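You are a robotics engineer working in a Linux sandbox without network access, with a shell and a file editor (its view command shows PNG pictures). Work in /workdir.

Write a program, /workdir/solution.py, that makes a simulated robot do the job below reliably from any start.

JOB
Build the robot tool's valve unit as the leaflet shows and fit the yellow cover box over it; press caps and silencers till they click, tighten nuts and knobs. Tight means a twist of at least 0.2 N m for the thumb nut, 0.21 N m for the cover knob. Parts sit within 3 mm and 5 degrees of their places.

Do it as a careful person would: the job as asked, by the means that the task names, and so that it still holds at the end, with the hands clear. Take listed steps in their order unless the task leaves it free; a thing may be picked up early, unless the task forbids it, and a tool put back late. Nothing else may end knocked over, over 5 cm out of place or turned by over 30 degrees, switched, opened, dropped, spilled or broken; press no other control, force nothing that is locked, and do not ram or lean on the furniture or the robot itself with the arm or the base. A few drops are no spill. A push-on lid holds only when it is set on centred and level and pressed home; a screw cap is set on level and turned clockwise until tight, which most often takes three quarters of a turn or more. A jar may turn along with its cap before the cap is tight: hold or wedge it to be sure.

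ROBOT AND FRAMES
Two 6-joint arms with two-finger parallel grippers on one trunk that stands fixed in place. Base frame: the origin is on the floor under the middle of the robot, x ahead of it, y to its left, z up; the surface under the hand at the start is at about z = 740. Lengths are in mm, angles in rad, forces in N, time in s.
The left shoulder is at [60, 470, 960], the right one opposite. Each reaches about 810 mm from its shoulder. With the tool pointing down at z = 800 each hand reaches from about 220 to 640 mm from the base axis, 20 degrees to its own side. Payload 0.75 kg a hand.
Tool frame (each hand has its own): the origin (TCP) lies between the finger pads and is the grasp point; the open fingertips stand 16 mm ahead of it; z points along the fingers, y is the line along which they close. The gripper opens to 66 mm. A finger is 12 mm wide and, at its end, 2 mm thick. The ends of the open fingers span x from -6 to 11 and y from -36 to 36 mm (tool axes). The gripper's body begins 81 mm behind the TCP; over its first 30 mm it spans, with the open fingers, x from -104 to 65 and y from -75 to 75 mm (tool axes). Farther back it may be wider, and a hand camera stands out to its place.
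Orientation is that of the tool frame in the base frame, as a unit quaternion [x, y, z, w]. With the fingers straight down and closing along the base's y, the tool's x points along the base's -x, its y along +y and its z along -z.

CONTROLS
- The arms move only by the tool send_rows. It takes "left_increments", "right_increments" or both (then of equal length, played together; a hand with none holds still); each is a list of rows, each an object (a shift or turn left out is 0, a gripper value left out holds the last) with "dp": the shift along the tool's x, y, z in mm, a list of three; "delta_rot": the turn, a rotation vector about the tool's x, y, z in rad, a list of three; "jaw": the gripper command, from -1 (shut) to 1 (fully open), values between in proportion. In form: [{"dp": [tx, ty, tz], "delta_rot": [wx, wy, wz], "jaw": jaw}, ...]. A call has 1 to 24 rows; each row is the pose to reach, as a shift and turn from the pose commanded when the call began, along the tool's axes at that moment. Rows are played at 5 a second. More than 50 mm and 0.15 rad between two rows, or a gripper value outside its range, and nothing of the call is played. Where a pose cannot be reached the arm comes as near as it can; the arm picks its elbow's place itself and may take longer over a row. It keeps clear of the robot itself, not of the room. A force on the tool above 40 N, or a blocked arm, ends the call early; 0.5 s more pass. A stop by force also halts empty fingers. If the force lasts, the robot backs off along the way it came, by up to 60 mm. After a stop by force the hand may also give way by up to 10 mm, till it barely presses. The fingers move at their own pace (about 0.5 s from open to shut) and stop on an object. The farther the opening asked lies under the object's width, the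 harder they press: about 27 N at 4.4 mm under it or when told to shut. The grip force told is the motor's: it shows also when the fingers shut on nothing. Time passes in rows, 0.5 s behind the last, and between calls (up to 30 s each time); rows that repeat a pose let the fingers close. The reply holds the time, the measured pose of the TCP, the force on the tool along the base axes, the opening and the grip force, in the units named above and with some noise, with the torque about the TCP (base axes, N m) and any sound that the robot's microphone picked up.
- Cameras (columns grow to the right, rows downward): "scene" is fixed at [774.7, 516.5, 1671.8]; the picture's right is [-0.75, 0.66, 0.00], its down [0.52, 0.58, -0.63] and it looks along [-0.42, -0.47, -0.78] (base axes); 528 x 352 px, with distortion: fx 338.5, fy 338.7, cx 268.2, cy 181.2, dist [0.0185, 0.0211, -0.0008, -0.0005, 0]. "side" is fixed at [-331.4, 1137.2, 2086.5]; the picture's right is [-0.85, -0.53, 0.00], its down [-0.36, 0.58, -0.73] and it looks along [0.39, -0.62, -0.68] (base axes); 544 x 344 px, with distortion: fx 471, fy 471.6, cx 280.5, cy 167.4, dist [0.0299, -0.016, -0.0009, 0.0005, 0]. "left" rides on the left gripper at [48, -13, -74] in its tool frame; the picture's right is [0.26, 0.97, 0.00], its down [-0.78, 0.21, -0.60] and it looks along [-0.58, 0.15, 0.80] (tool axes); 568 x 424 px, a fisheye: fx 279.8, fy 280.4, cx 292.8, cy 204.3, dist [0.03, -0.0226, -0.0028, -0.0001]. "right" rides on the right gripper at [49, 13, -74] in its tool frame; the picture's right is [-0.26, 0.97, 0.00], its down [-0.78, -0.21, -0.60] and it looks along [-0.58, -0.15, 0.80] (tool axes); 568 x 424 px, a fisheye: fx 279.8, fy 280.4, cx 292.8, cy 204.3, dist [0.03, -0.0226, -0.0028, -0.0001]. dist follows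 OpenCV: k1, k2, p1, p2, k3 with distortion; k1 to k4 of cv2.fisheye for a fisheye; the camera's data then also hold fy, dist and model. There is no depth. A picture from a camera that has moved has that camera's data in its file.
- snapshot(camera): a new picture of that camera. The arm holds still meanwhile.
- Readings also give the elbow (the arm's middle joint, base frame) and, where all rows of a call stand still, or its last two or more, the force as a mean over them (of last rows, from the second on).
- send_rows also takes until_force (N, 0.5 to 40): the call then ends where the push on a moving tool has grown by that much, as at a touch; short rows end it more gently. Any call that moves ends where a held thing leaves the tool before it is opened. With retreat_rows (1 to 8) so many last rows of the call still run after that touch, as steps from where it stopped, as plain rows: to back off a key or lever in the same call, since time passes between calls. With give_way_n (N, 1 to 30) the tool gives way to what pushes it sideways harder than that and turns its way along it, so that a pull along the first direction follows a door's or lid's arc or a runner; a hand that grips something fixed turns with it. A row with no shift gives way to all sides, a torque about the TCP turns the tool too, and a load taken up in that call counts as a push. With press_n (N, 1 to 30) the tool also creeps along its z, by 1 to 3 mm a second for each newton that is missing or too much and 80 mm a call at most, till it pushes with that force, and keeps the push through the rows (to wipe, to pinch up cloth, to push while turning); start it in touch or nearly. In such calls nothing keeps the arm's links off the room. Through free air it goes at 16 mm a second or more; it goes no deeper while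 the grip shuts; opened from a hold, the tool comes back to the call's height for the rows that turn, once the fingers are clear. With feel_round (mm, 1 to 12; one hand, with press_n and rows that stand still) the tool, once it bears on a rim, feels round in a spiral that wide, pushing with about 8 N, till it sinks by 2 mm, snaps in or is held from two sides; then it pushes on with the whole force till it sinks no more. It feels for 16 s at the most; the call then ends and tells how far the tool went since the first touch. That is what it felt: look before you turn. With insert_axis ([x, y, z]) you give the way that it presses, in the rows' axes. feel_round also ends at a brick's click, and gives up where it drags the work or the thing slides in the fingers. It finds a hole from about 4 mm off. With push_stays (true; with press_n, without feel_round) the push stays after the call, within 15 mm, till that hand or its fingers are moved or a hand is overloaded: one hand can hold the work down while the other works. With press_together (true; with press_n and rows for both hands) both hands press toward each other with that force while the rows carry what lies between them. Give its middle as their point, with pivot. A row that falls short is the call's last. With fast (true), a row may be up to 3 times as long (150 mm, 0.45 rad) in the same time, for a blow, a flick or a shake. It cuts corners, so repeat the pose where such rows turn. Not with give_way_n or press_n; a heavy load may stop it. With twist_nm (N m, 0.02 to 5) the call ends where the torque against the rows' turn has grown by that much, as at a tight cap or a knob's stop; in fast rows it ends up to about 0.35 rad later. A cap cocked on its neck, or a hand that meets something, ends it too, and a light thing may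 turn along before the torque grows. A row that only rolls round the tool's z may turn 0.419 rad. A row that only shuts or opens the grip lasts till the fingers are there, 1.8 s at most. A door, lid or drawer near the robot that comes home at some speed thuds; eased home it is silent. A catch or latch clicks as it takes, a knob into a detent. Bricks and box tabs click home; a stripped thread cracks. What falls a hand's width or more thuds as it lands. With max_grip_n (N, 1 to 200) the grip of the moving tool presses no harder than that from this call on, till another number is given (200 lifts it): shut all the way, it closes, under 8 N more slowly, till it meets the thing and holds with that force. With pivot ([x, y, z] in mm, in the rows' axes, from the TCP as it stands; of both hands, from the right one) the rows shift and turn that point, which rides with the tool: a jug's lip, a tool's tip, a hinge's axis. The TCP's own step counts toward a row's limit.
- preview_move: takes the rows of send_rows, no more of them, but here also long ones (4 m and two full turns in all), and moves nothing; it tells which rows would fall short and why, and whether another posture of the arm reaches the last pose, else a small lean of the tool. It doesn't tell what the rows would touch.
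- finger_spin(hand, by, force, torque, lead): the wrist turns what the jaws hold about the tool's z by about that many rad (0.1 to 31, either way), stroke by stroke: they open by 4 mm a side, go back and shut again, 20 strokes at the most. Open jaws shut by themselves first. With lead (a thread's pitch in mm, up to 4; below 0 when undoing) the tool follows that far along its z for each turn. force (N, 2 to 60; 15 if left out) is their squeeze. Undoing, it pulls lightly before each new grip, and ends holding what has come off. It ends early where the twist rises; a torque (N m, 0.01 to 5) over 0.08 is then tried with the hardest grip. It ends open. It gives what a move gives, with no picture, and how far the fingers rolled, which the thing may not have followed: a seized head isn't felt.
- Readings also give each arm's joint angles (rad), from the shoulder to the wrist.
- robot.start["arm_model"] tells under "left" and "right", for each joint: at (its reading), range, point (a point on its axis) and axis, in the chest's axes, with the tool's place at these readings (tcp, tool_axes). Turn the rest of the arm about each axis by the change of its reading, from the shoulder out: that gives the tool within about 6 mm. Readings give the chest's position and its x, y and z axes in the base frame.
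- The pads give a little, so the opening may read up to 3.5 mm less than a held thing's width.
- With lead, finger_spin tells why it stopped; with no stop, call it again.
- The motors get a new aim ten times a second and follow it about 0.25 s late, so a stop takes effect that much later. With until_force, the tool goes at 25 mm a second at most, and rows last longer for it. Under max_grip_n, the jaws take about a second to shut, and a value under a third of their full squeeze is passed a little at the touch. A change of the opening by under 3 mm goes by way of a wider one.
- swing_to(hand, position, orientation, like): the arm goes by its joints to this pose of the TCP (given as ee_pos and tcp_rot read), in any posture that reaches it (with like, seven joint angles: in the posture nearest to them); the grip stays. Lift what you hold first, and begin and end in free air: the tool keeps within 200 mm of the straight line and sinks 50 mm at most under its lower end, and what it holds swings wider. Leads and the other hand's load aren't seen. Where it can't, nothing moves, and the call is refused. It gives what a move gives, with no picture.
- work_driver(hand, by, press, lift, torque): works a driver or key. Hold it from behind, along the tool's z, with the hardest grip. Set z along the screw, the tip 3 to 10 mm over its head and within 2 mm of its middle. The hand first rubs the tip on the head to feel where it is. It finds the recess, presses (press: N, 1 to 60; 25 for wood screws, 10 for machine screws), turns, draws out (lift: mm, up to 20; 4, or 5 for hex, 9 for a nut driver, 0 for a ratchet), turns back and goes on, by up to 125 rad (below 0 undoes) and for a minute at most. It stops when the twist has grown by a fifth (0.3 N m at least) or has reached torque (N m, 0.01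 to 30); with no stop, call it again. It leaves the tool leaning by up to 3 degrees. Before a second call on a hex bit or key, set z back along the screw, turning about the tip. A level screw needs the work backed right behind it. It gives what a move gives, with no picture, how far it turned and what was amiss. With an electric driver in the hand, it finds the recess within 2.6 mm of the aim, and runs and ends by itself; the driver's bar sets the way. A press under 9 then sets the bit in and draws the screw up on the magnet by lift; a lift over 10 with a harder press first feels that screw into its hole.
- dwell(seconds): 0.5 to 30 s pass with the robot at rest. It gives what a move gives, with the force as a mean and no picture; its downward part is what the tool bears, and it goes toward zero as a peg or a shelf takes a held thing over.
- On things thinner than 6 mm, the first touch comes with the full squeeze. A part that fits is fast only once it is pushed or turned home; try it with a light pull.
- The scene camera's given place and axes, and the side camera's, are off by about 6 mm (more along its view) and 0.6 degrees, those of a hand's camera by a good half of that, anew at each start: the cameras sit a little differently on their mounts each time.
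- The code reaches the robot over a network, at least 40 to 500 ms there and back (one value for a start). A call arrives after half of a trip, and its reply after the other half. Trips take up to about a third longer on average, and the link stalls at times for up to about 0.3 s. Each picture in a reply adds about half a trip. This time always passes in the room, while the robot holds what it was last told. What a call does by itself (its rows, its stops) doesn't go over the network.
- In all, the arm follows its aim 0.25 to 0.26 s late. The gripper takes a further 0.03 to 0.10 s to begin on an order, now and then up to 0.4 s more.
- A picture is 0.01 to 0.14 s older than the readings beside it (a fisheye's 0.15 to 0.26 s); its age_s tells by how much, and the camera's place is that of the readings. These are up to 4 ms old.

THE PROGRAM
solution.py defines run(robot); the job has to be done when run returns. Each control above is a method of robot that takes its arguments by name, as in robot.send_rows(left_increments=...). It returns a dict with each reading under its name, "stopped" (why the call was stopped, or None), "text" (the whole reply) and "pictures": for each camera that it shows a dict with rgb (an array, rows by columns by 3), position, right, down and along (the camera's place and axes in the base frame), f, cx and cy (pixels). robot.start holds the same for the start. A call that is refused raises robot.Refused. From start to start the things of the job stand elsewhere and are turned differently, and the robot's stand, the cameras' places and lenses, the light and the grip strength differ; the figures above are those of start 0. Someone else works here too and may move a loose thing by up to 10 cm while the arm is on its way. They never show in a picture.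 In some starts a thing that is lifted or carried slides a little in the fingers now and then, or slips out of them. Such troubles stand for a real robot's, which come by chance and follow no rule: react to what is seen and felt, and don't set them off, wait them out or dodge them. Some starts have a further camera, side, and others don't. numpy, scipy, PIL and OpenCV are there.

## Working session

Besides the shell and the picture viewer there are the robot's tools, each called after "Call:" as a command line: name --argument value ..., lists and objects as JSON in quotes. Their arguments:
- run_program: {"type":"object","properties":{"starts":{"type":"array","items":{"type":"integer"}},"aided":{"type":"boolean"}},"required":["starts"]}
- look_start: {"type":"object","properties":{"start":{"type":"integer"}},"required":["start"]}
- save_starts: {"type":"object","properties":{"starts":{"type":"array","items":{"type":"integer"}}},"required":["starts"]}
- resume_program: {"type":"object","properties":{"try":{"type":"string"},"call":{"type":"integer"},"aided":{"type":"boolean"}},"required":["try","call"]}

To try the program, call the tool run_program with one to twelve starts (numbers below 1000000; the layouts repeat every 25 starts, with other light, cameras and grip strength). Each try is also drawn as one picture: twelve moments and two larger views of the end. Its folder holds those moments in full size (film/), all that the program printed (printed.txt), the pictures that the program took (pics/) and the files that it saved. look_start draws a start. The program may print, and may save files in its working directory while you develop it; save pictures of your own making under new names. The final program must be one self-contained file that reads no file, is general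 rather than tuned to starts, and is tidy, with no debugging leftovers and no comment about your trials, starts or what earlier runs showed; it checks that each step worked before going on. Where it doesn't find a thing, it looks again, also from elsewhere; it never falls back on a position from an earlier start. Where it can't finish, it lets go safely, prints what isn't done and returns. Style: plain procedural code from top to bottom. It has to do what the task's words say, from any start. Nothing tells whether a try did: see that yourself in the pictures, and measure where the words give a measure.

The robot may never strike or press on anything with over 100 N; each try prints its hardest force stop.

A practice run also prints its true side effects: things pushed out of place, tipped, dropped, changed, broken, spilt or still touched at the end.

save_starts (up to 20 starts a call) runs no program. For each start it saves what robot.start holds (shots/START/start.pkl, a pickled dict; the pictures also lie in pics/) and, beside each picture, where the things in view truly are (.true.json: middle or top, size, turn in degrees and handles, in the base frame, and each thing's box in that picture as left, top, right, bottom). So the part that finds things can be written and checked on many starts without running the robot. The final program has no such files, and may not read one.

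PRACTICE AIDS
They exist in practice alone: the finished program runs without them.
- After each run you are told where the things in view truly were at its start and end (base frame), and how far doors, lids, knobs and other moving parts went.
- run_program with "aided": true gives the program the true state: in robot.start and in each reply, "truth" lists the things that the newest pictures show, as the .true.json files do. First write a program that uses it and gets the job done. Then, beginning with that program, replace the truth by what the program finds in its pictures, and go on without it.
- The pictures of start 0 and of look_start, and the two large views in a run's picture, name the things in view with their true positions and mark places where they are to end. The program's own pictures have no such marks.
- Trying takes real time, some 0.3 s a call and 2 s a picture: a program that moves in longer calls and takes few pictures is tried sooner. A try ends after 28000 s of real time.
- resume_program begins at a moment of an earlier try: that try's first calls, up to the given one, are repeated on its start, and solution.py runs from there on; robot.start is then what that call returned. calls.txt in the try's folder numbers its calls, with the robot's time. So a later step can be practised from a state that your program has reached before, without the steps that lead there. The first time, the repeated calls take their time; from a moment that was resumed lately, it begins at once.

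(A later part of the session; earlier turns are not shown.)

```bash
cd /workdir; ls; wc -l src/*.py; cat src/a_head.py src/b_solids.py src/b_things.py
```

```text
dev
pics
runs
shots
solution.py
src
src_v1
start0
tmp
   95 src/a_head.py
   75 src/b_solids.py
  148 src/b_things.py
   27 src/c_colours.py
  229 src/d_vision.py
  218 src/e_arm.py
  217 src/f_plan.py
  105 src/g_survey.py
  211 src/h_find.py
  225 src/i_handle.py
   33 src/j_run.py
   59 src/z_dev.py
 1642 total
"""Builds the valve unit as the leaflet shows it and fits the cover over it.

Every part is modelled as a few convex solids. The hand cameras find parts, the
fixture and the part in the hand by fitting these models to the pictures, so each
move is made relative to what is seen. Lengths are in mm, angles in rad.
"""
import functools
import itertools

import cv2
import numpy as np
from scipy.spatial import ConvexHull
from scipy.spatial.transform import Rotation

cv2.setNumThreads(1)

TABLE_Z = 740.0
TABLE_SPAN = np.array([(-225.0, -635), (490, 635)])  # from the fixture
DEG = np.pi / 180
X, Y, Z = np.eye(3)


# ------------------------------------------------------------------ poses (4 x 4 matrices)

def pose(place=(0, 0, 0), turn=(0, 0, 0)):
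    """A pose from a position and a rotation vector or matrix."""
    turn = np.asarray(turn, float)
    frame = np.eye(4)
    frame[:3, :3] = turn if turn.ndim == 2 else cv2.Rodrigues(turn)[0]
    frame[:3, 3] = place
    return frame


def spin(axis, angle):
    return pose(turn=axis * angle)


def inverse(frame):
    return pose(-frame[:3, 3] @ frame[:3, :3], frame[:3, :3].T)


def carry(frame, points):
    return np.asarray(points, float) @ frame[:3, :3].T + frame[:3, 3]


def turn_of(frame):
    return Rotation.from_matrix(frame[:3, :3]).as_rotvec()


def shifted(frame, shift):
    return pose(frame[:3, 3] + shift, frame[:3, :3])


def turned(frame, turn, pivot):
    """The pose after a turn (rotation vector) about a point."""
    return pose(pivot, turn) @ pose(-np.asarray(pivot, float)) @ frame


def gaps(frames):
    """Shifts and small turns by which poses differ from no move."""
    skew = frames[..., :3, :3] - np.swapaxes(frames[..., :3, :3], -1, -2)
    return np.concatenate([frames[..., :3, 3], skew[..., [2, 0, 1], [1, 2, 0]] / 2], -1)


def length(vector):
    return float(np.linalg.norm(vector))


def unit(vectors):
    return vectors / (np.linalg.norm(vectors, axis=-1, keepdims=True) + 1e-12)


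def wrap(angle):
    return (angle + np.pi) % (2 * np.pi) - np.pi


def angle_between(one, other):
    return float(np.arccos(np.clip(unit(one) @ unit(other), -1, 1)))


def about(axis, angles):
    """Rotation matrices about the x (0), y (1) or z (2) axis."""
    one, two = (axis + 1) % 3, (axis + 2) % 3
    turns = np.zeros(np.shape(angles) + (3, 3))
    turns[..., axis, axis] = 1
    turns[..., one, one] = turns[..., two, two] = np.cos(angles)
    turns[..., two, one] = np.sin(angles)
    turns[..., one, two] = -turns[..., two, one]
    return turns


def tool_pose(place, yaw=0.0, tilt=0.0):
    """Fingers down, turned about the vertical, then tilted towards the way the camera faces."""
    return pose(place, about(2, yaw) @ about(1, -tilt) @ np.diag([-1.0, 1, -1]))


# ------------------------------------------------------------------ models of the things

TABLE, BLACK, METAL, MIRROR, WHITE, RED, ORANGE, BRASS, GREEN, YELLOW, NAVY, BLUE, HOLE, OTHER = range(14)


def solid(corners, paint, edged=True, creased=True, mark=False):
    """A convex solid with points along its edges. A mark is only painted on, as a hole is."""
    corners = np.asarray(corners, float)
    hull = ConvexHull(corners)
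    _, first, face = np.unique(np.round(hull.equations, 3) + 0.0, axis=0, return_index=True, return_inverse=True)
    planes, face = hull.equations[first], face.ravel()
    samples = []
    for one, others in enumerate(hull.neighbors):
        for opposite, other in enumerate(others):
            if face[one] < face[other]:
                a, b = np.delete(hull.simplices[one], opposite)
                count = max(1, round(length(corners[a] - corners[b]) / 2.5))
                samples += [(a, b, face[one], face[other], (k + 0.5) / count) for k in range(count)]
    samples = np.array(samples)
    ends, faces, share = samples[:, :2].astype(int), samples[:, 2:4].astype(int), samples[:, 4:]
    way = corners[ends[:, 1]] - corners[ends[:, 0]]
    middle = (corners.min(0) + corners.max(0)) / 2
    return dict(corners=corners, planes=planes, paint=paint, edged=edged, mark=mark, middle=middle,
                radius=np.linalg.norm(corners - middle, axis=1).max(), faces=faces,
                ends=ends, share=share,  # DEV
                points=corners[ends[:, 0]] + share * way, ways=unit(way),
                sharp=creased & ((planes[faces[:, 0], :3] * planes[faces[:, 1], :3]).sum(1) < 0.55))


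def box(xs, ys, zs, paint, **more):
    return solid(list(itertools.product(xs, ys, zs)), paint, **more)


def rounded(xs, ys, zs, radius, paint):
    """A box with rounded upright and upper edges."""
    ways = unit(np.array([way for way in itertools.product((0, 1), repeat=3) if any(way)]))
    corners = [np.array([x, y, zs[1]]) + np.sign([x, y, 1]) * radius * (ways - 1) for x in xs for y in ys]
    corners = np.concatenate(corners)
    return solid(np.concatenate([corners, corners * (1, 1, 0) + (0, 0, zs[0])]), paint)


def lathe(profile, paint, at=(0, 0, 0), turn=(0, 0, 0), sides=20, **more):
    """A round solid from (radius, height) pairs."""
    angles = np.arange(sides) * 2 * np.pi / sides
    grow = 2 / (1 + np.cos(np.pi / sides))
    rings = [(grow * r * np.cos(a), grow * r * np.sin(a), z) for r, z in profile for a in angles]
    return solid(carry(pose(at, turn), rings), paint, **more)


def hole(radius, at, paint=HOLE, turn=(0, 0, 0)):
    return lathe([(radius, -0.02), (radius, 0.02)], paint, at, turn, sides=12, mark=True)


def skin(model, spacing):
    """Points spread over the faces of a model, with their normals, paints and areas."""
    rows = []
    for piece in model:
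        hull = ConvexHull(piece["corners"])
        a, b, c = np.moveaxis(piece["corners"][hull.simplices], 1, 0)
        areas = np.cumsum(np.linalg.norm(np.cross(b - a, c - a), axis=1) / 2)
        count = max(6, int(areas[-1] / spacing ** 2))
        steps = (np.arange(count) + 0.5) / count * areas[-1]
        face = np.searchsorted(areas, steps)
        out = np.sqrt((areas[face] - steps) / np.diff(areas, prepend=0)[face])[:, None]
        across = (np.arange(count) * 0.618034 % 1)[:, None]
        points = a[face] + out * ((1 - across) * b[face] + across * c[face] - a[face])
        normals = hull.equations[face, :3]
        probes = points + 0.05 * normals
        bare = np.ones(count, bool)
        for other in model:
            bare &= (probes @ other["planes"][:, :3].T + other["planes"][:, 3]).max(1) > 0.4 * (other["mark"] and not piece["mark"])
        rows.append(np.c_[points, normals, np.full((count, 2), (piece["paint"], areas[-1] / count))][bare])
    rows = np.concatenate(rows)
    return dict(points=rows[:, :3], normals=rows[:, 3:6], paints=rows[:, 6].astype(int), areas=rows[:, 7])

def fingers(width):
    """The two fingers in the tool frame, at an opening."""
    model = []
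    for side in (1, -1):
        corners = [(-1.8, 0.3, 16), (8.2, 0.3, 16), (-1.8, 2.1, 16), (8.2, 2.1, 16),
                   (19.9, 4.4, -42), (19.9, 27, -42), (-27.4, 7.3, -57), (-27.4, 24, -57)]
        near, far = side * (width / 2 + 4), side * (width / 2 + 26)
        model += [solid([(x, side * (y + width / 2), z) for x, y, z in corners], BLACK, creased=False),
                  lathe([(12, near), (12, far)], BLACK, (20, 0, -53), -X * np.pi / 2, sides=10, edged=False),
                  box((-29, 26), (near, far), (-85, -55), BLACK, edged=False)]
    return model


def fixture_model():
    """The base with the manifold, from the middle of its foot; the hoses are on the -x side."""
    model = [box((-102.1, 101.8), (-134.5, 134.5), (1, 11.3), NAVY),
             box((-53.8, 83.5), (-109.3, 109.3), (11.3, 28.4), METAL),
             box((-35.4, 66.1), (-86.7, 86.7), (28.4, DECK), BLUE)]
    for side in (1, -1):
        model += [hole(3.75, (x, side * y, DECK)) for x in (-16.6, 15.4) for y in (16, 48)]
        model += [hole(4.3, (50.3, side * 32, DECK)),
                  lathe([(2.9, DECK), (2.9, 91.4), (1.9, 92.4)], METAL, (-16.6, side * 76, 0), sides=10),
                  lathe([(3.8, 28.4), (3.8, 126.8), (2.8, 127.8)], METAL, (42.4, side * 95, 0), sides=10)]
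        model += [lathe([(5.2, 11.3), (5.2, 13.6)], WHITE, (x, side * 126.4, 0), sides=10) for x in (-91.7, 92.9)]
    for y in (-24, 0, 24):
        model += [lathe([(3.7, -89), (3.7, -50)], RED, (0, y, 38.6), Y * np.pi / 2, sides=8),
                  lathe([(5, -50), (5, -35.4)], BRASS, (0, y, 38.6), Y * np.pi / 2, sides=6, edged=False)]
    return model


def block_model(paint):
    body = [box((-26.5, 26.5), (-10.65, 10.65), (8.7, 35.5), paint)]
    return body + [lathe([(2, 0), (3, 1.5), (3, 8.7)], BRASS, (x, 0, 0), sides=10) for x in (-16, 16)]


def valve_model():
    return (block_model(METAL) + [box((-26.5, -20.9), (y - 0.04, y + 0.04), (12.6, 31.8), BLACK, mark=True) for y in (-10.65, 10.65)]
            + [box((-26.54, -26.46), (-10.65, 10.65), (12.6, 31.8), BLACK, mark=True), hole(4, (-26.8, 0, 22), BLUE, Y * np.pi / 2),
               lathe([(4.3, 35.5), (4.3, 66.7), (2.9, 68.1)], METAL, (STEM, 0, 0), sides=16)])


def knob_model():
    flanks = ((-17, 14), (-6, 15.2), (6, 15.2), (17, 14))
    rim = [(r * np.cos((lobe + a) * DEG), r * np.sin((lobe + a) * DEG), z)
           for lobe in range(0, 360, 72) for a, r in flanks for z in (5, 18)]
    return [solid(rim, BLACK), lathe([(7, 0), (7, 5)], BLACK, edged=False), hole(3.6, (0, 0, 18))]


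def cover_model():
    model = [rounded((-74.6, 74.6), (-114.7, 114.7), (0, 108.4), 4, YELLOW),
             box((-74.65, -74.55), (-41.5, 41.5), (0, 39.5), OTHER, mark=True),
             box((-60.6, -43.3), (-39.7, 39.7), (108.38, 108.42), BLACK, mark=True),
             lathe([(5.45, -42), (5.45, 42)], BLACK, (0, 0, 142.5), X * np.pi / 2, sides=10)]
    for side in (1, -1):
        model += [hole(5.2, (29.9, side * 95, 108.4)), lathe([(5.45, 108.4), (5.45, 134.5)], BLACK, (0, side * 50, 0), sides=10)]
    return model


DECK, STEM = 48.0, 13.2
FIXTURE = fixture_model()
RACK = ([box((-40.4, 40.4), (-131, 131), (0, 11.8), WHITE)] + [hole(4, (0, y, 11.8)) for y in (-70, -110)]
        + [hole(3.4, (x, y, 11.8)) for x in (-16, 16) for y in (-29.8, 14.3, 58.4, 102.5)])
BAR_REST = [box((-19, 19), (y - 6, y + 6), (-12, 0.5), METAL) for y in (-51, 51)] + [box((-9, 9), (-45, 45), (-12, -9), WHITE)]
LEAFLET = [solid([(x, y, z) for y in (-210, 210) for x, z in ((0, 0), (138, 283), (240, 0))], WHITE)]
UNEXPLORED = [box((-260, 520), (-700, 700), (0, 152), OTHER),
              solid([(x, y, z) for y in (-350, 310) for x, z in ((215, 0), (353, 290), (540, 290), (540, 0))], OTHER)]
UPPER_LIMB, LOWER_LIMB = [box((-55, 115), (-55, 55), (0, 350), OTHER)], [box((-55, 55), (-55, 55), (-40, 345), OTHER)]
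WHOLE_HAND = [box((-50, 75), (-85, 85), (-240, 20), OTHER), box((-115, -50), (-45, 45), (-160, -90), OTHER)]
ROBOT_BASE = ([box((-200, 180), (-690, 690), (770, 830), BLACK)]
              + [lathe([(95, 830), (60, 1000)], BLACK, (60, y, 0), sides=8) for y in (-470, 470)])

PAD, SCREW_PAD = np.array([3.0, 0, 11]), np.array([0.0, 0, 11])
ALL_TURNS = np.array([spin(Z, k * 15 * DEG) for k in range(24)])
TILTS = (0, 8, 16, 24, 30, 35, 40, 45, 50, 55, 60, 65, 75, 90, 105, 120)


def grips(points, width, yaws=(0,), cost=0.0, most=65, pad=PAD, roll=0, fits=True):
    """Ways to hold a part: the pads' middle on one of the points, the best first, at all tilts about the closing line.

    roll turns them about the part's x. A grip that fits will do for the seat; the others only move the part about.
    """
    tilts = sorted({sign * tilt for tilt in TILTS for sign in (1, -1) if tilt <= most})
    return [dict(tool=pose(point, X * roll * DEG) @ tool_pose((0, 0, 0), yaw * DEG, tilt * DEG) @ pose(-pad),
                 width=width, cost=cost + 0.5 * rank, fits=fits)
            for rank, point in enumerate(points) for yaw in yaws for tilt in tilts]


def kind(name, model, alike, holds, seats, entry, fixing="set", falls=(), raised=0):
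    """A kind of part.

    alike: how often it looks the same in a full turn. entry: how far above its seat it first touches.
    falls: the turns, in degrees, by which it may have fallen over. raised: the height of its own stand.
    """
    corners = np.concatenate([piece["corners"] for piece in model])
    rests = [pose(Z * raised)] * (raised > 0) + [np.eye(4)]
    for fall in falls:
        fallen = pose(turn=fall * DEG)
        rests.append(shifted(fallen, Z * (0.3 - carry(fallen, corners)[:, 2].min())))
    return dict(name=name, model=model, turns=np.array([spin(Z, k * 2 * np.pi / alike) for k in range(alike)]),
                round=alike > 2, grips=holds, seats=[pose(seat) for seat in seats], entry=entry, fixing=fixing,
                approach=1.1 * entry + 22,
                rests=rests, corners=corners, middle=(corners.min(0) + corners.max(0)) / 2,
                skin=skin(model, np.ptp(corners, axis=0).max() ** 0.7 / 3.6))


VALVE_TOP = DECK + 28
STEMS = [(STEM - 0.6, y) for y in (48, 16, -48)]
SILENCER = kind(
    "silencer",
    [lathe([(2.2, 0), (3.4, 2), (3.4, 10.5)], BRASS, sides=12), lathe([(8.85, 10.5), (8.85, 15.2)], BRASS),
     lathe([(7.7, 15.2), (6.9, 36), (5.9, 37)], ORANGE)],
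    24, grips([(0, 0, 24), (0, 0, 29)], 15, most=120) + grips([(0, 0, 18.5)], 37, (0, 180), 3, 0, roll=90, fits=False),
    [(50.3, y, DECK - 10) for y in (32, -32)], 10, "click", [95 * Y])
VALVE = kind(
    "valve", valve_model(),
    1, grips([(0, 0, 30), (-12, 0, 30), (12, 0, 30)], 22, (0, 180)) + grips([(0, 0, 27), (0, 0, 31)], 54, (90, 270), 0.2, 120)
    + grips([(STEM, 0, 54)], 8.6, range(0, 360, 30), 2, fits=False)
    + [grip for roll in (90, -90) for grip in grips([(-3, 0, 22)], 27, (0, 180), 1.5, roll=roll, fits=False)],
    [(-0.6, y, DECK - 8) for y in (48, 16, -48)], 8, falls=[90 * X, -90 * X, 70 * X, -70 * X])
BLOCK = kind(
    "blanking block", block_model(GREEN),
    2, grips([(0, 0, 30), (-12, 0, 30), (12, 0, 30)], 22) + grips([(0, 0, 27), (0, 0, 31)], 54, (90,), 0.2, 120),
    [(-0.6, -16, DECK - 8)], 8, falls=[90 * X])
BAR = kind(
    "clamp bar", [box((-8.85, 8.85), (-85.6, 85.6), (0.8, 8), BLACK)] + [hole(3.55, (0, y, 8)) for y in (-76, 76)],
    2, grips([(0, y, 7) for y in (0, -16, 16)], 18, (90,), most=45), [(-16.6, 0, VALVE_TOP)], 92.4 - VALVE_TOP, raised=12)
NUT = kind(
    "thumb nut",
    [lathe([(12.7, 4.6), (12.7, 14.2), (11.9, 15)], BRASS, sides=24), lathe([(6, 0), (6, 4.6)], BRASS, edged=False),
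     hole(2.9, (0, 0, 15))],
    24, grips([(0, 0, 9), (0, 0, 11)], 26, pad=SCREW_PAD), [(-16.6, y, VALVE_TOP + 8) for y in (76, -76)], 92.4 - VALVE_TOP - 8, "screw")
COIL = kind(
    "coil",
    [lathe([(12.8, 0), (12.8, 24)], BLACK, sides=24), lathe([(12.9, 7.4), (12.9, 16)], MIRROR, sides=24), hole(4.65, (0, 0, 24))],
    24, grips([(0, 0, 15), (0, 0, 19)], 26, most=120) + grips([(0, 0, 12)], 24, (0, 180), 2, 0, roll=90, fits=False),
    [(x, y, VALVE_TOP) for x, y in STEMS], 32, falls=[90 * Y])
CAP = kind(
    "cap", [lathe([(8.55, 0), (8.55, 10.5), (6.4, 12)], RED)],
    24, grips([(0, 0, 8), (0, 0, 10)], 18), [(x, y, VALVE_TOP + 24) for x, y in STEMS], 8, "click")
COVER = kind(
    "cover", cover_model(),
    1, grips([(0, 0, 142.5)], 11, (90, 270), most=60, pad=np.array([2.0, 0, 3])), [(12.5, 0, 12)], 116)
KNOB = kind(
    "knob", knob_model(),
    5, grips([(1, 0, 10.5), (1, 0, 13)], 29, (90, 270), pad=SCREW_PAD), [(42.4, y, 120.5) for y in (95, -95)], 7.3, "screw")
STEPS = (SILENCER, VALVE, BLOCK, BAR, NUT, COIL, CAP, COVER, KNOB)
```

```bash
cd /workdir; cat src/e_arm.py
```

```text
# ------------------------------------------------------------------ the arms' geometry and its calibration

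HANDS, SIDE = ("left", "right"), dict(left=1, right=-1)
SHOULDER = dict(left=np.array([60.0, 470, 960]), right=np.array([60.0, -470, 960]))
UPPER_ARM, FOREARM, HAND_LENGTH = np.array([60.0, 0, 300]), 300.0, 199.7
JOINT_LOW = np.array([-2.6, -1.2, 0.36, -1.5, 0.12, -2.95])
JOINT_HIGH = np.array([2.6, 1.2217, 3.0, 1.5, 2.17, 2.95])

# What an arm's readings may be off by: six joints, the camera's shift and turn, the shoulder's shift and lean.
ERROR_SPREAD = np.array([1.0 * DEG] * 3 + [2.5 * DEG] * 3 + [2.0, 2.0, 3.0] + [0.35 * DEG] * 3 + [4.5, 2.5, 1.2] + [0.3 * DEG] * 2)


def other_hand(hand):
    return HANDS[hand == "left"]


def tool_at(hand, joints):
    """The tool's pose as the robot reads it at these joint angles."""
    upper = about(2, joints[..., 0]) @ about(1, joints[..., 1])
    fore = upper @ about(1, joints[..., 2])
    frames = np.zeros(joints.shape[:-1] + (4, 4))
    frames[..., :3, :3] = fore @ about(2, joints[..., 3]) @ about(1, joints[..., 4]) @ about(2, joints[..., 5])
    frames[..., :3, 3] = SHOULDER[hand] + upper @ UPPER_ARM + FOREARM * fore[..., 2] + HAND_LENGTH * frames[..., :3, 2]
    frames[..., 3, 3] = 1
    return frames


def joints_at(hand, frames):
    """The joint angles for tool poses as read; too far away, the elbow comes out straight."""
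    wrist = frames[..., :3, 3] - HAND_LENGTH * frames[..., :3, 2] - SHOULDER[hand]
    upper, crook = length(UPPER_ARM), np.arctan2(UPPER_ARM[0], UPPER_ARM[2])
    bend = np.arccos(np.clip(((wrist ** 2).sum(-1) - upper ** 2 - FOREARM ** 2) / (2 * upper * FOREARM), -1, 1))
    swing = np.arctan2(wrist[..., 1], wrist[..., 0])
    lean = (np.arctan2(np.hypot(wrist[..., 0], wrist[..., 1]), wrist[..., 2])
            - np.arctan2(FOREARM * np.sin(bend), upper + FOREARM * np.cos(bend)))
    rest = np.swapaxes(about(2, swing) @ about(1, lean + bend), -1, -2) @ frames[..., :3, :3]
    return np.stack([swing, lean - crook, bend + crook, np.arctan2(rest[..., 1, 2], rest[..., 0, 2]),
                     np.arccos(np.clip(rest[..., 2, 2], -1, 1)), np.arctan2(rest[..., 2, 1], -rest[..., 2, 0])], -1)


def stand_of(arm):
    shoulder, errors = SHOULDER[arm["hand"]], arm["errors"]
    return pose(shoulder + errors[12:15], (errors[15], errors[16], 0)) @ pose(-shoulder)


def mount_of(arm):
    return arm["mount"] @ pose(arm["errors"][6:9], arm["errors"][9:12])


def tool_of(arm, joints=None):
    """Where the tool truly is, now or at these joint readings."""
    return stand_of(arm) @ tool_at(arm["hand"], (arm["joints"] if joints is None else joints) + arm["errors"][:6])


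def joints_for(arm, frames):
    """The joint readings at which the tool truly has these poses."""
    return joints_at(arm["hand"], inverse(stand_of(arm)) @ np.asarray(frames)) - arm["errors"][:6]


def slack(arm, frames):
    """By how many rad tool poses keep off the nearest joint limit; below zero they are out of reach."""
    joints = joints_for(arm, frames)
    straightest = JOINT_LOW[2] - min(arm["errors"][2], 0)
    return np.minimum(np.minimum(joints - JOINT_LOW, JOINT_HIGH - joints).min(-1), joints[..., 2] - straightest)


def sighting(found, view, centre, floor):
    """What a fit says of the camera's pose, with its weight; centre is where the fit's leeway was set."""
    blur = np.diag(np.repeat(floor, 3) ** 2)
    return dict(joints=view["joints"], seen=inverse(view["pose"]) @ found["pose"] @ centre, centre=centre,
                weight=np.linalg.cholesky(np.linalg.inv(found["doubt"] + blur)))


def misfits(arm, place):
    """For each of an arm's sightings, how badly it agrees with the arm's errors and this place of the fixture."""
    mount = mount_of(arm)
    rows = [gaps(inverse(sight["centre"]) @ mount @ sight["seen"]) @ sight["weight"] for sight in arm["finger_sights"]]
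    if arm["sights"]:
        joints, seen, weight = (np.array([sight[key] for sight in arm["sights"]]) for key in ("joints", "seen", "weight"))
        fixture = pose((place[0], place[1], TABLE_Z), Z * place[2]) @ arm["sights"][0]["centre"]
        rows += list(np.einsum("ni,nij->nj", gaps(inverse(fixture) @ tool_of(arm, joints) @ mount @ seen), weight))
    return np.reshape(rows, (-1, 6))


def calibrate(job):
    """Finds both arms' errors and the fixture's place from all sightings."""
    size = len(ERROR_SPREAD)
    spread = np.concatenate([ERROR_SPREAD, ERROR_SPREAD, (40, 40, 0.12 * DEG)])
    expected = np.concatenate([np.zeros(2 * size), job["fixture_guess"][:2], [0]])
    values = np.concatenate([job["left"]["errors"], job["right"]["errors"], job["fixture"][:2, 3], turn_of(job["fixture"])[2:]])
    for tolerance in (1e3, 20, 5, 5):
        normal, pull = np.diag(spread ** -2.0), (values - expected) / spread ** 2
        for first, hand in zip((0, size), HANDS):
            own = np.r_[first:first + size, 2 * size:2 * size + 3]
            tried = np.array([misfits(dict(job[hand], errors=each[:size]), each[size:])
                              for each in np.vstack([values[own], values[own] + np.diag(spread[own] / 1000)])])
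            weight = np.repeat(1 / (1 + (tried[0] ** 2).sum(1) / tolerance ** 2), 6)
            slope = (tried[1:] - tried[0]).reshape(size + 3, -1) * 1000 / spread[own, None]
            normal[np.ix_(own, own)] += (slope * weight) @ slope.T
            pull[own] += slope @ (weight * tried[0].ravel())
        values = values - np.linalg.solve(normal, pull)
    job["left"]["errors"], job["right"]["errors"] = values[:size], values[size:2 * size]
    job["fixture"] = pose((values[-3], values[-2], TABLE_Z), Z * values[-1])


# ------------------------------------------------------------------ moving

OPEN = 66.0


def read_pose(reply, hand):
    return pose(reply[hand + "_ee_pos"], Rotation.from_quat(reply[hand + "_tcp_rot"]).as_matrix())


def camera_pose(picture):
    axes = np.array([picture["right"], picture["down"], picture["along"]]).T
    return pose(picture["position"], Rotation.from_matrix(axes).as_matrix())


def new_arm(start, hand):
    read = read_pose(start, hand)
    return dict(hand=hand, joints=joints_at(hand, read), command=joints_at(hand, read), unsure=1.0,
                errors=np.zeros(len(ERROR_SPREAD)), mount=inverse(read) @ camera_pose(start["pictures"][hand]),
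                sights=[], finger_sights=[], opening=OPEN, width=OPEN, held=None, table=None, parked=False)


def joint_play(joints):
    """How far the command has to lead each joint before its friction yields."""
    load = 0.55 * np.sin(joints[1] + 0.2) + 0.45 * np.sin(joints[1] + joints[2])
    return np.array([2.6, 3.5 + 11.5 * max(load, 0.2), 8.0, 3.3, 3.6, 3.2]) / 1000


def note(job, reply):
    for hand in HANDS:
        job[hand].update(joints=joints_at(hand, read_pose(reply, hand)), width=reply[hand + "_width"])
    return reply


def lose_track(arm, push=0.0):
    """Guesses the command anew after a call in which the robot changed it by itself, ending on a downward push."""
    pushed = joints_for(arm, shifted(tool_of(arm), -Z * (0.01 + 1.1 * push)))
    arm["command"] = pushed + (push > 0) * np.sign(pushed - arm["joints"]) * (0, 1, 1, 0, 0, 0) * joint_play(pushed)
    arm["unsure"] = 20.0


def play(job, arm, path, opening=None, learn=True, **options):
    """Sends the tool along true poses, leading each joint by its play so that it keeps to them.

    How far the joints sag under the command is learnt from where they come to rest in free air.
    """
    hand, start = arm["hand"], arm["joints"]
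    arm["opening"] = arm["opening"] if opening is None else opening
    goal, side, commands = start, np.zeros(6), [arm["command"]]
    for joints in joints_for(arm, path):
        side, goal = np.clip(side + (joints - goal) / 0.001, -1, 1), joints
        aim = goal + side * joint_play(goal)
        step = inverse(tool_at(hand, commands[-1])) @ tool_at(hand, aim)
        count = int(max(length(step[:3, 3]) / 45, length(turn_of(step)) / 0.135)) + 1
        commands += list(np.linspace(commands[-1], aim, count + 1)[1:])
    for first in range(0, len(commands) - 1, 24):
        steps = inverse(tool_at(hand, commands[first])) @ tool_at(hand, np.array(commands[first + 1:first + 25]))
        rows = [dict(dp=step[:3, 3].tolist(), delta_rot=turn_of(step).tolist(), jaw=2 * arm["opening"] / OPEN - 1) for step in steps]
        reply = note(job, job["robot"].send_rows(**{hand + "_increments": rows}, **options))
        trace_call(job, arm, path[-1], reply, options, len(rows))  # DEV
        if reply["stopped"]:
            lose_track(arm)
            return reply
    arm["command"] = commands[-1]
    arm["unsure"] += 0.12 + (length(goal - start) / 0.2) ** 2
    if learn:
        arm["unsure"] /= 1 + arm["unsure"]
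        arm["command"] = arm["command"] - arm["unsure"] * np.clip(goal - arm["joints"], -0.06, 0.06) * (abs(side) > 0.9)
    return reply


def between(arm, start, goal, pace=32.0):
    """Poses on the way to a goal, with all joints turning evenly."""
    ends = joints_for(arm, [start, goal])
    fine = tool_of(arm, np.linspace(*ends, 21))
    steps = gaps(np.linalg.inv(fine[:-1]) @ fine[1:]).reshape(-1, 2, 3)
    count = int(20 * (np.linalg.norm(steps, axis=2) / (pace, 0.11)).max()) + 1
    return list(tool_of(arm, np.linspace(*ends, count + 1)[1:]))


def straight(start, goal, pace):
    """Poses on the straight line to a goal nearby."""
    shift, turn = goal[:3, 3] - start[:3, 3], turn_of(goal @ inverse(start))
    count = int(max(length(shift) / pace, length(turn) / 0.08)) + 1
    return [shifted(turned(start, share * turn, start[:3, 3]), share * shift) for share in np.arange(1, count + 1) / count]


def within_reach(arm, frame, margin=0.04):
    """The pose drawn in or pushed out as far as it takes to be reached."""
    out = unit((frame[:3, 3] - SHOULDER[arm["hand"]]) * (1, 1, 0))
    shifts = sorted(range(-200, 120, 8), key=abs)
    frames = np.array([shifted(frame, out * shift) for shift in shifts])
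    return frames[np.argmax(np.minimum(slack(arm, frames), margin))]


def table_span(job):
    return np.maximum(job["fixture"][:2, 3] + TABLE_SPAN, (185, -np.inf))


def look(job, arm):
    """A new picture of a hand's camera, placed by the calibration."""
    picture = job["robot"].snapshot(camera=arm["hand"])["pictures"][arm["hand"]]
    arm["joints"] = joints_at(arm["hand"], camera_pose(picture) @ inverse(arm["mount"]))
    view = make_view(picture, tool_of(arm) @ mount_of(arm), table_span(job), arm["table"])
    view.update(joints=arm["joints"], hand=arm["hand"], width=arm["width"], other_joints=job[other_hand(arm["hand"])]["joints"])
    arm["table"] = view["table"]
    trace_picture(job, arm, picture, view)  # DEV
    return view


def own_fingers(job, view):
    return fingers(round(view["width"])), view["pose"] @ inverse(mount_of(job[view["hand"]]))
```

```bash
cd /workdir; cat src/f_plan.py
```

```text
# ------------------------------------------------------------------ keeping clear of things

MAP_LOW, MAP_SHAPE = np.array([40.0, -790]), (900, 1580)
MARGINS = (0, 1, 2, 4, 7, 12, 18)
PARKED = dict(left=tool_pose((290, 500, 1010)), right=tool_pose((290, -500, 1010)))


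def scene_of(job, *without):
    """Everything that stands on the table, as (model, pose)."""
    scene = [(FIXTURE, job["fixture"])] + job["others"]
    return scene + [(part["kind"]["model"], part["pose"]) for part in job["parts"] if not any(part is one for one in without)]


def height_map(scene):
    """For every square mm of the table, how high a point must be to keep each of the margins."""
    top = np.zeros(MAP_SHAPE, np.int16)
    for model, frame in scene:
        for piece in model:
            corners = carry(frame, piece["corners"])[:, :2] - MAP_LOW
            low, high = np.clip([corners.min(0), corners.max(0) + 1], 0, MAP_SHAPE).astype(int)
            cells = np.moveaxis(np.mgrid[low[0]:high[0], low[1]:high[1]], 0, -1) + MAP_LOW
            normals = piece["planes"][:, :3] @ frame[:3, :3].T
            rise = np.where(abs(normals[:, 2]) < 1e-6, 1e-6, normals[:, 2])
            heights = (normals @ frame[:3, 3] - piece["planes"][:, 3] - cells @ normals[:, :2].T) / rise - TABLE_Z
            roof, floor = heights[..., rise > 0].min(-1), heights[..., rise < 0].max(-1)
            patch = top[low[0]:high[0], low[1]:high[1]]
            patch[:] = np.maximum(patch, np.where(roof >= floor, 4 * roof, 0))
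    levels = np.zeros(MAP_SHAPE + (len(MARGINS),), np.int16)
    for margin in range(MARGINS[-1] + 1):
        if margin in MARGINS:
            levels[..., MARGINS.index(margin)] = top + (2 if margin < 10 else 4) * margin
        top = cv2.dilate(top, cv2.getStructuringElement(cv2.MORPH_RECT if margin % 2 else cv2.MORPH_CROSS, (3, 3)))
    return levels


def room(heights, points):
    """The widest of the margins that all of a set of points keep; -1 where one touches."""
    cells = np.clip(points[..., :2] - MAP_LOW + 0.5, 0, np.array(MAP_SHAPE) - 1).astype(np.int32)
    clear = (heights[cells[..., 0], cells[..., 1]] <= 4 * (points[..., 2:] - TABLE_Z)).all(-2)
    return np.array((-1,) + MARGINS)[clear.sum(-1)]


def hand_points(opening):
    """Points all over the hand in the tool frame; its body is taken a little larger than it is."""
    tips = fingers(opening)[::3]
    body = [box((-34, 32), (-79, 79), (-104, -77), BLACK), box((-38, 38), (-40, 40), (-235, -104), BLACK),
            box((-108, -38), (-38, 38), (-150, -101), BLACK), box((32, 67), (-28, 28), (-102, -72), BLACK),
            box((-31, 34), (-opening / 2 - 29, opening / 2 + 29), (-77, -42), BLACK)]
    return np.concatenate([piece["points"] for piece in tips] + [skin(tips, 4.5)["points"], skin(body, 8)["points"]]
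                          + [piece["points"][::3] for piece in body])


def hand_room(arm, heights, frames, opening, load=np.zeros((0, 3))):
    """The margin that hand, forearm and load keep at each of these tool poses."""
    own = np.concatenate([hand_points(round(opening)), load])
    around = np.array([(0, 0, -40), (25, 25, -30), (25, -25, -30), (-25, 25, -30), (-25, -25, -30)])
    found = [np.zeros(0)]
    for first in range(0, len(frames), 40):
        some = frames[first:first + 40]
        joints = joints_at(arm["hand"], some)
        along = (about(2, joints[:, 0]) @ about(1, joints[:, 1] + joints[:, 2]))[:, None, :, 2]
        forearm = (some[:, :3, 3] - HAND_LENGTH * some[:, :3, 2])[:, None] - along * np.arange(0, 240, 15)[:, None]
        points = [own @ some[:, :3, :3].transpose(0, 2, 1) + some[:, None, :3, 3]] + [forearm + step for step in around]
        found.append(room(heights, np.concatenate(points, 1)))
    return np.concatenate(found)


def route(arm, heights, goal, opening, load):
    """A way to a pose: up, across as low as is safe, and down. None where there is none."""
    start, best = tool_of(arm), (0, None)
    for level in (0, 820, 850, 880, 910, 940, 970, 1000, 1030, 1060):
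        high = [within_reach(arm, shifted(end, Z * (level - end[2, 3]))) if level > end[2, 3] + 8 else end for end in (start, goal)]
        across = between(arm, *high)
        up = straight(start, high[0], 25) + [high[0]] if high[0] is not start else []
        down = [high[1]] + straight(high[1], goal, 25) if high[1] is not goal else []
        path = np.array(up + across + down)
        slanted = [step for step in up + down if min(length(step[:2, 3] - end[:2, 3]) for end in (start, goal)) > 6]
        margin = hand_room(arm, heights, np.array(between(arm, *high, 14) + slanted), opening, load).min()
        if slack(arm, path).min() > min(0.005, slack(arm, start)) and margin > best[0]:
            best = (margin, list(path))
        if best[0] == MARGINS[-1]:
            break
    return best[1]


def travel(job, arm, goal, opening=None):
    """Takes the tool to a pose over the top of everything, the other arm out of the way; returns whether it got there."""
    other = job[other_hand(arm["hand"])]
    if not other["parked"] and goal is not PARKED[arm["hand"]] and not other["held"]:
        travel(job, other, PARKED[other["hand"]])
    held = arm["held"]
    load = carry(held["in_hand"], np.concatenate([held["kind"]["skin"]["points"], held["kind"]["corners"]])) if held else np.zeros((0, 3))
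    path = route(arm, height_map(scene_of(job, held)), goal, arm["width"] if held else OPEN, load)
    if path is None:
        say("no route", goal[:3, 3])  # DEV
        return False
    play(job, arm, path + path[-1:], opening)
    arm["parked"] = goal is PARKED[arm["hand"]]
    return length(tool_of(arm)[:3, 3] - goal[:3, 3]) < 25


# ------------------------------------------------------------------ choosing grips

ROOM_COST = np.array([np.inf, 6.0, 2.5, 1.2, 0.5, 0.2, 0.0, 0.0])
TAKING, LEAVING = (16, 9), (10, 5)
REGRIP_COST = 5.0


def rise_for(kind, frame, tool):
    """How far above a grip the tool stops to look."""
    return max(carry(frame, kind["corners"])[:, 2].max() + 18 - carry(tool, (3, 0, 16))[2], 35)


def grip_costs(arm, heights, kind, frame, fitting):
    """For each grip on a part at this pose: the least cost, and the tool pose, opening and stroke that go with it."""
    turns = ALL_TURNS if kind["round"] and fitting else kind["turns"]
    tools = frame @ turns @ np.array([grip["tool"] for grip in kind["grips"]])[:, None]
    above = tools + np.outer((0, 0, kind["approach"] if fitting else 50, 0), (0, 0, 0, 1))
    free, joints = np.minimum(slack(arm, tools), slack(arm, above)), joints_for(arm, above)
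    lean, askew = np.arccos(np.clip(-tools[..., 2, 2], -1, 1)), abs(tools[..., 2, 1])
    allowed = [[grip["fits"] or not fitting] for grip in kind["grips"]] & (free > 0.03) & (askew < 0.5) & (lean < 68 * DEG)
    costs = np.where(allowed, (1 + 1.8 * fitting) * (lean / (40 * DEG)) ** 2, np.inf)
    costs += 3 * askew + 8 * np.maximum(0.15 - free, 0) + 2 * np.maximum(0.9 - joints[..., 2], 0)
    widths = np.array([grip["width"] for grip in kind["grips"]])[:, None] + np.zeros(costs.shape)
    extra, openings, strokes = np.full(costs.shape, np.inf), np.zeros(costs.shape), np.zeros(costs.shape)
    for rank, spare in enumerate(LEAVING if fitting else TAKING):
        for width in np.unique(widths):
            some = np.isfinite(costs) & (widths == width) & (extra > 0.6 * rank)
            opening = min(width + spare, OPEN)
            tight = ROOM_COST[np.searchsorted((-1,) + MARGINS, hand_room(arm, heights, tools[some], opening))] + 0.6 * rank
            openings[some] = np.where(tight < extra[some], opening, openings[some])
            extra[some] = np.minimum(tight, extra[some])
    if fitting and kind["fixing"] == "screw":
        usable = unbroken = (free > 0.12) & (extra < 1.5)
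        for step in range(1, len(turns)):
            unbroken = unbroken & np.roll(usable, step, 1)
            strokes += unbroken * 2 * np.pi / len(turns)
        costs += np.where(strokes > 0.7, 7 / (strokes + 1e-9), np.inf)
    else:
        costs += 0.15 * abs(joints[..., 5])
    each, best = np.arange(len(costs)), np.argmin(costs + extra, 1)
    return dict(cost=(costs + extra)[each, best], tool=tools[each, best], opening=openings[each, best], stroke=strokes[each, best])


def free_spots(heights, part):
    """Poses in which a part could rest on open table, upright or as it lies now, where both arms reach well."""
    kind = part["kind"]
    open_table = cv2.distanceTransform((heights[..., 0] == 0).astype(np.uint8), cv2.DIST_L2, 3)
    spots = np.mgrid[220:620:10, -430:500:10].reshape(2, -1).T
    far = np.max([np.linalg.norm(spots - SHOULDER[hand][:2], axis=1) for hand in HANDS], 0)
    handy = np.minimum(open_table[tuple((spots - MAP_LOW).astype(int).T)], 60) - 0.12 * np.maximum(far, 560)
    choices = [(np.eye(4), [0] if kind["round"] else np.arange(0, 360 / len(kind["turns"]), 30))]
    lying = [rest for rest in kind["rests"] if abs(rest[2, 2]) < 0.2]
    if lying and part["pose"][2, 2] < 0.9:
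        choices.append((max(lying, key=lambda rest: rest[2, :3] @ part["pose"][2, :3]), np.arange(0, 360, 30)))
    frames = []
    for rest, yaws in choices:
        for yaw in yaws:
            frame = spin(Z, yaw * DEG) @ rest
            foot = (carry(frame, kind["skin"]["points"])[:, :2] + (spots - MAP_LOW)[:, None]).astype(np.int32)
            merit = np.where(open_table[foot[..., 0], foot[..., 1]].min(1) > 12, handy, -np.inf)
            for _ in range(max(4, 12 // len(yaws))):
                if np.isfinite(merit.max()):
                    spot = spots[np.argmax(merit)]
                    frames.append(shifted(frame, (*spot, TABLE_Z)))
                    merit[np.linalg.norm(spots - spot, axis=1) < 55] = -np.inf
    return frames


def plan_move(job, part, seat, regrips=True, aside=False):
    """The best next move for a part: straight to its seat, or to a spot from which new grips get it there."""
    kind, heights = part["kind"], height_map(scene_of(job, part))

    def grips_at(frame, fitting=False):
        both = [grip_costs(job[hand], heights, kind, frame, fitting) for hand in HANDS]
        return {key: np.array([each[key] for each in both]) for key in both[0]}

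    own = np.array([grip["cost"] for grip in kind["grips"]])
    source, ends = grips_at(part["pose"]), [grips_at(job["fixture"] @ seat, True)]
    taking = source["cost"] + own + [[0.3 * job[hand]["parked"]] for hand in HANDS]
    if aside or regrips and (taking + ends[0]["cost"]).min() > taking.min() + ends[0]["cost"].min() + REGRIP_COST + 1:
        ends += [grips_at(spot) for spot in free_spots(heights, part)]
    costs = np.array([end["cost"] for end in ends])
    onward = np.r_[0, np.full(len(ends) - 1, np.inf)][:, None, None]
    for _ in range(3):
        onward[1:] = (costs[1:] + own + (costs + onward).min(0)).min((1, 2), keepdims=True, initial=np.inf) + REGRIP_COST
    onward[0] = np.inf if aside else 0
    total = taking + costs + onward
    end, hand, grip = np.unravel_index(np.argmin(total), total.shape)
    held = inverse(kind["grips"][grip]["tool"])
    return dict(cost=total.min(), arm=job[HANDS[hand]], part=part, grip=kind["grips"][grip], final=end == 0,
                source=source["tool"][hand, grip] @ held, opening=source["opening"][hand, grip],
                seat=ends[end]["tool"][hand, grip] @ held, release=ends[end]["opening"][hand, grip],
                stroke=ends[end]["stroke"][hand, grip],
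                least=(taking.min(1), ends[0]["cost"].min(1)),  # DEV
                )


def best_move(job, kind, seat):
    """The cheapest move towards a seat among the loose parts of a kind, or None."""
    parts = [part for part in job["parts"] if part["kind"] is kind and not part["placed"]]
    for regrips, limit in ((False, REGRIP_COST + 2), (True, np.inf)):
        moves = [move for move in (plan_move(job, part, seat, regrips) for part in parts) if move["cost"] < limit]
        if moves:
            return min(moves, key=lambda each: each["cost"])
    return None


def knob_moves(job):
    """Moves that take the knobs from where the fitted cover would bar the way to them."""
    covered = dict(job, others=job["others"] + [(COVER["model"], job["fixture"] @ COVER["seats"][0])])
    for part, seat in zip([part for part in job["parts"] if part["kind"] is KNOB], KNOB["seats"]):
        heights = height_map(scene_of(covered, part))
        if min(grip_costs(job[hand], heights, KNOB, part["pose"], False)["cost"].min() for hand in HANDS) > 4:
            yield plan_move(job, part, seat, aside=True)
```

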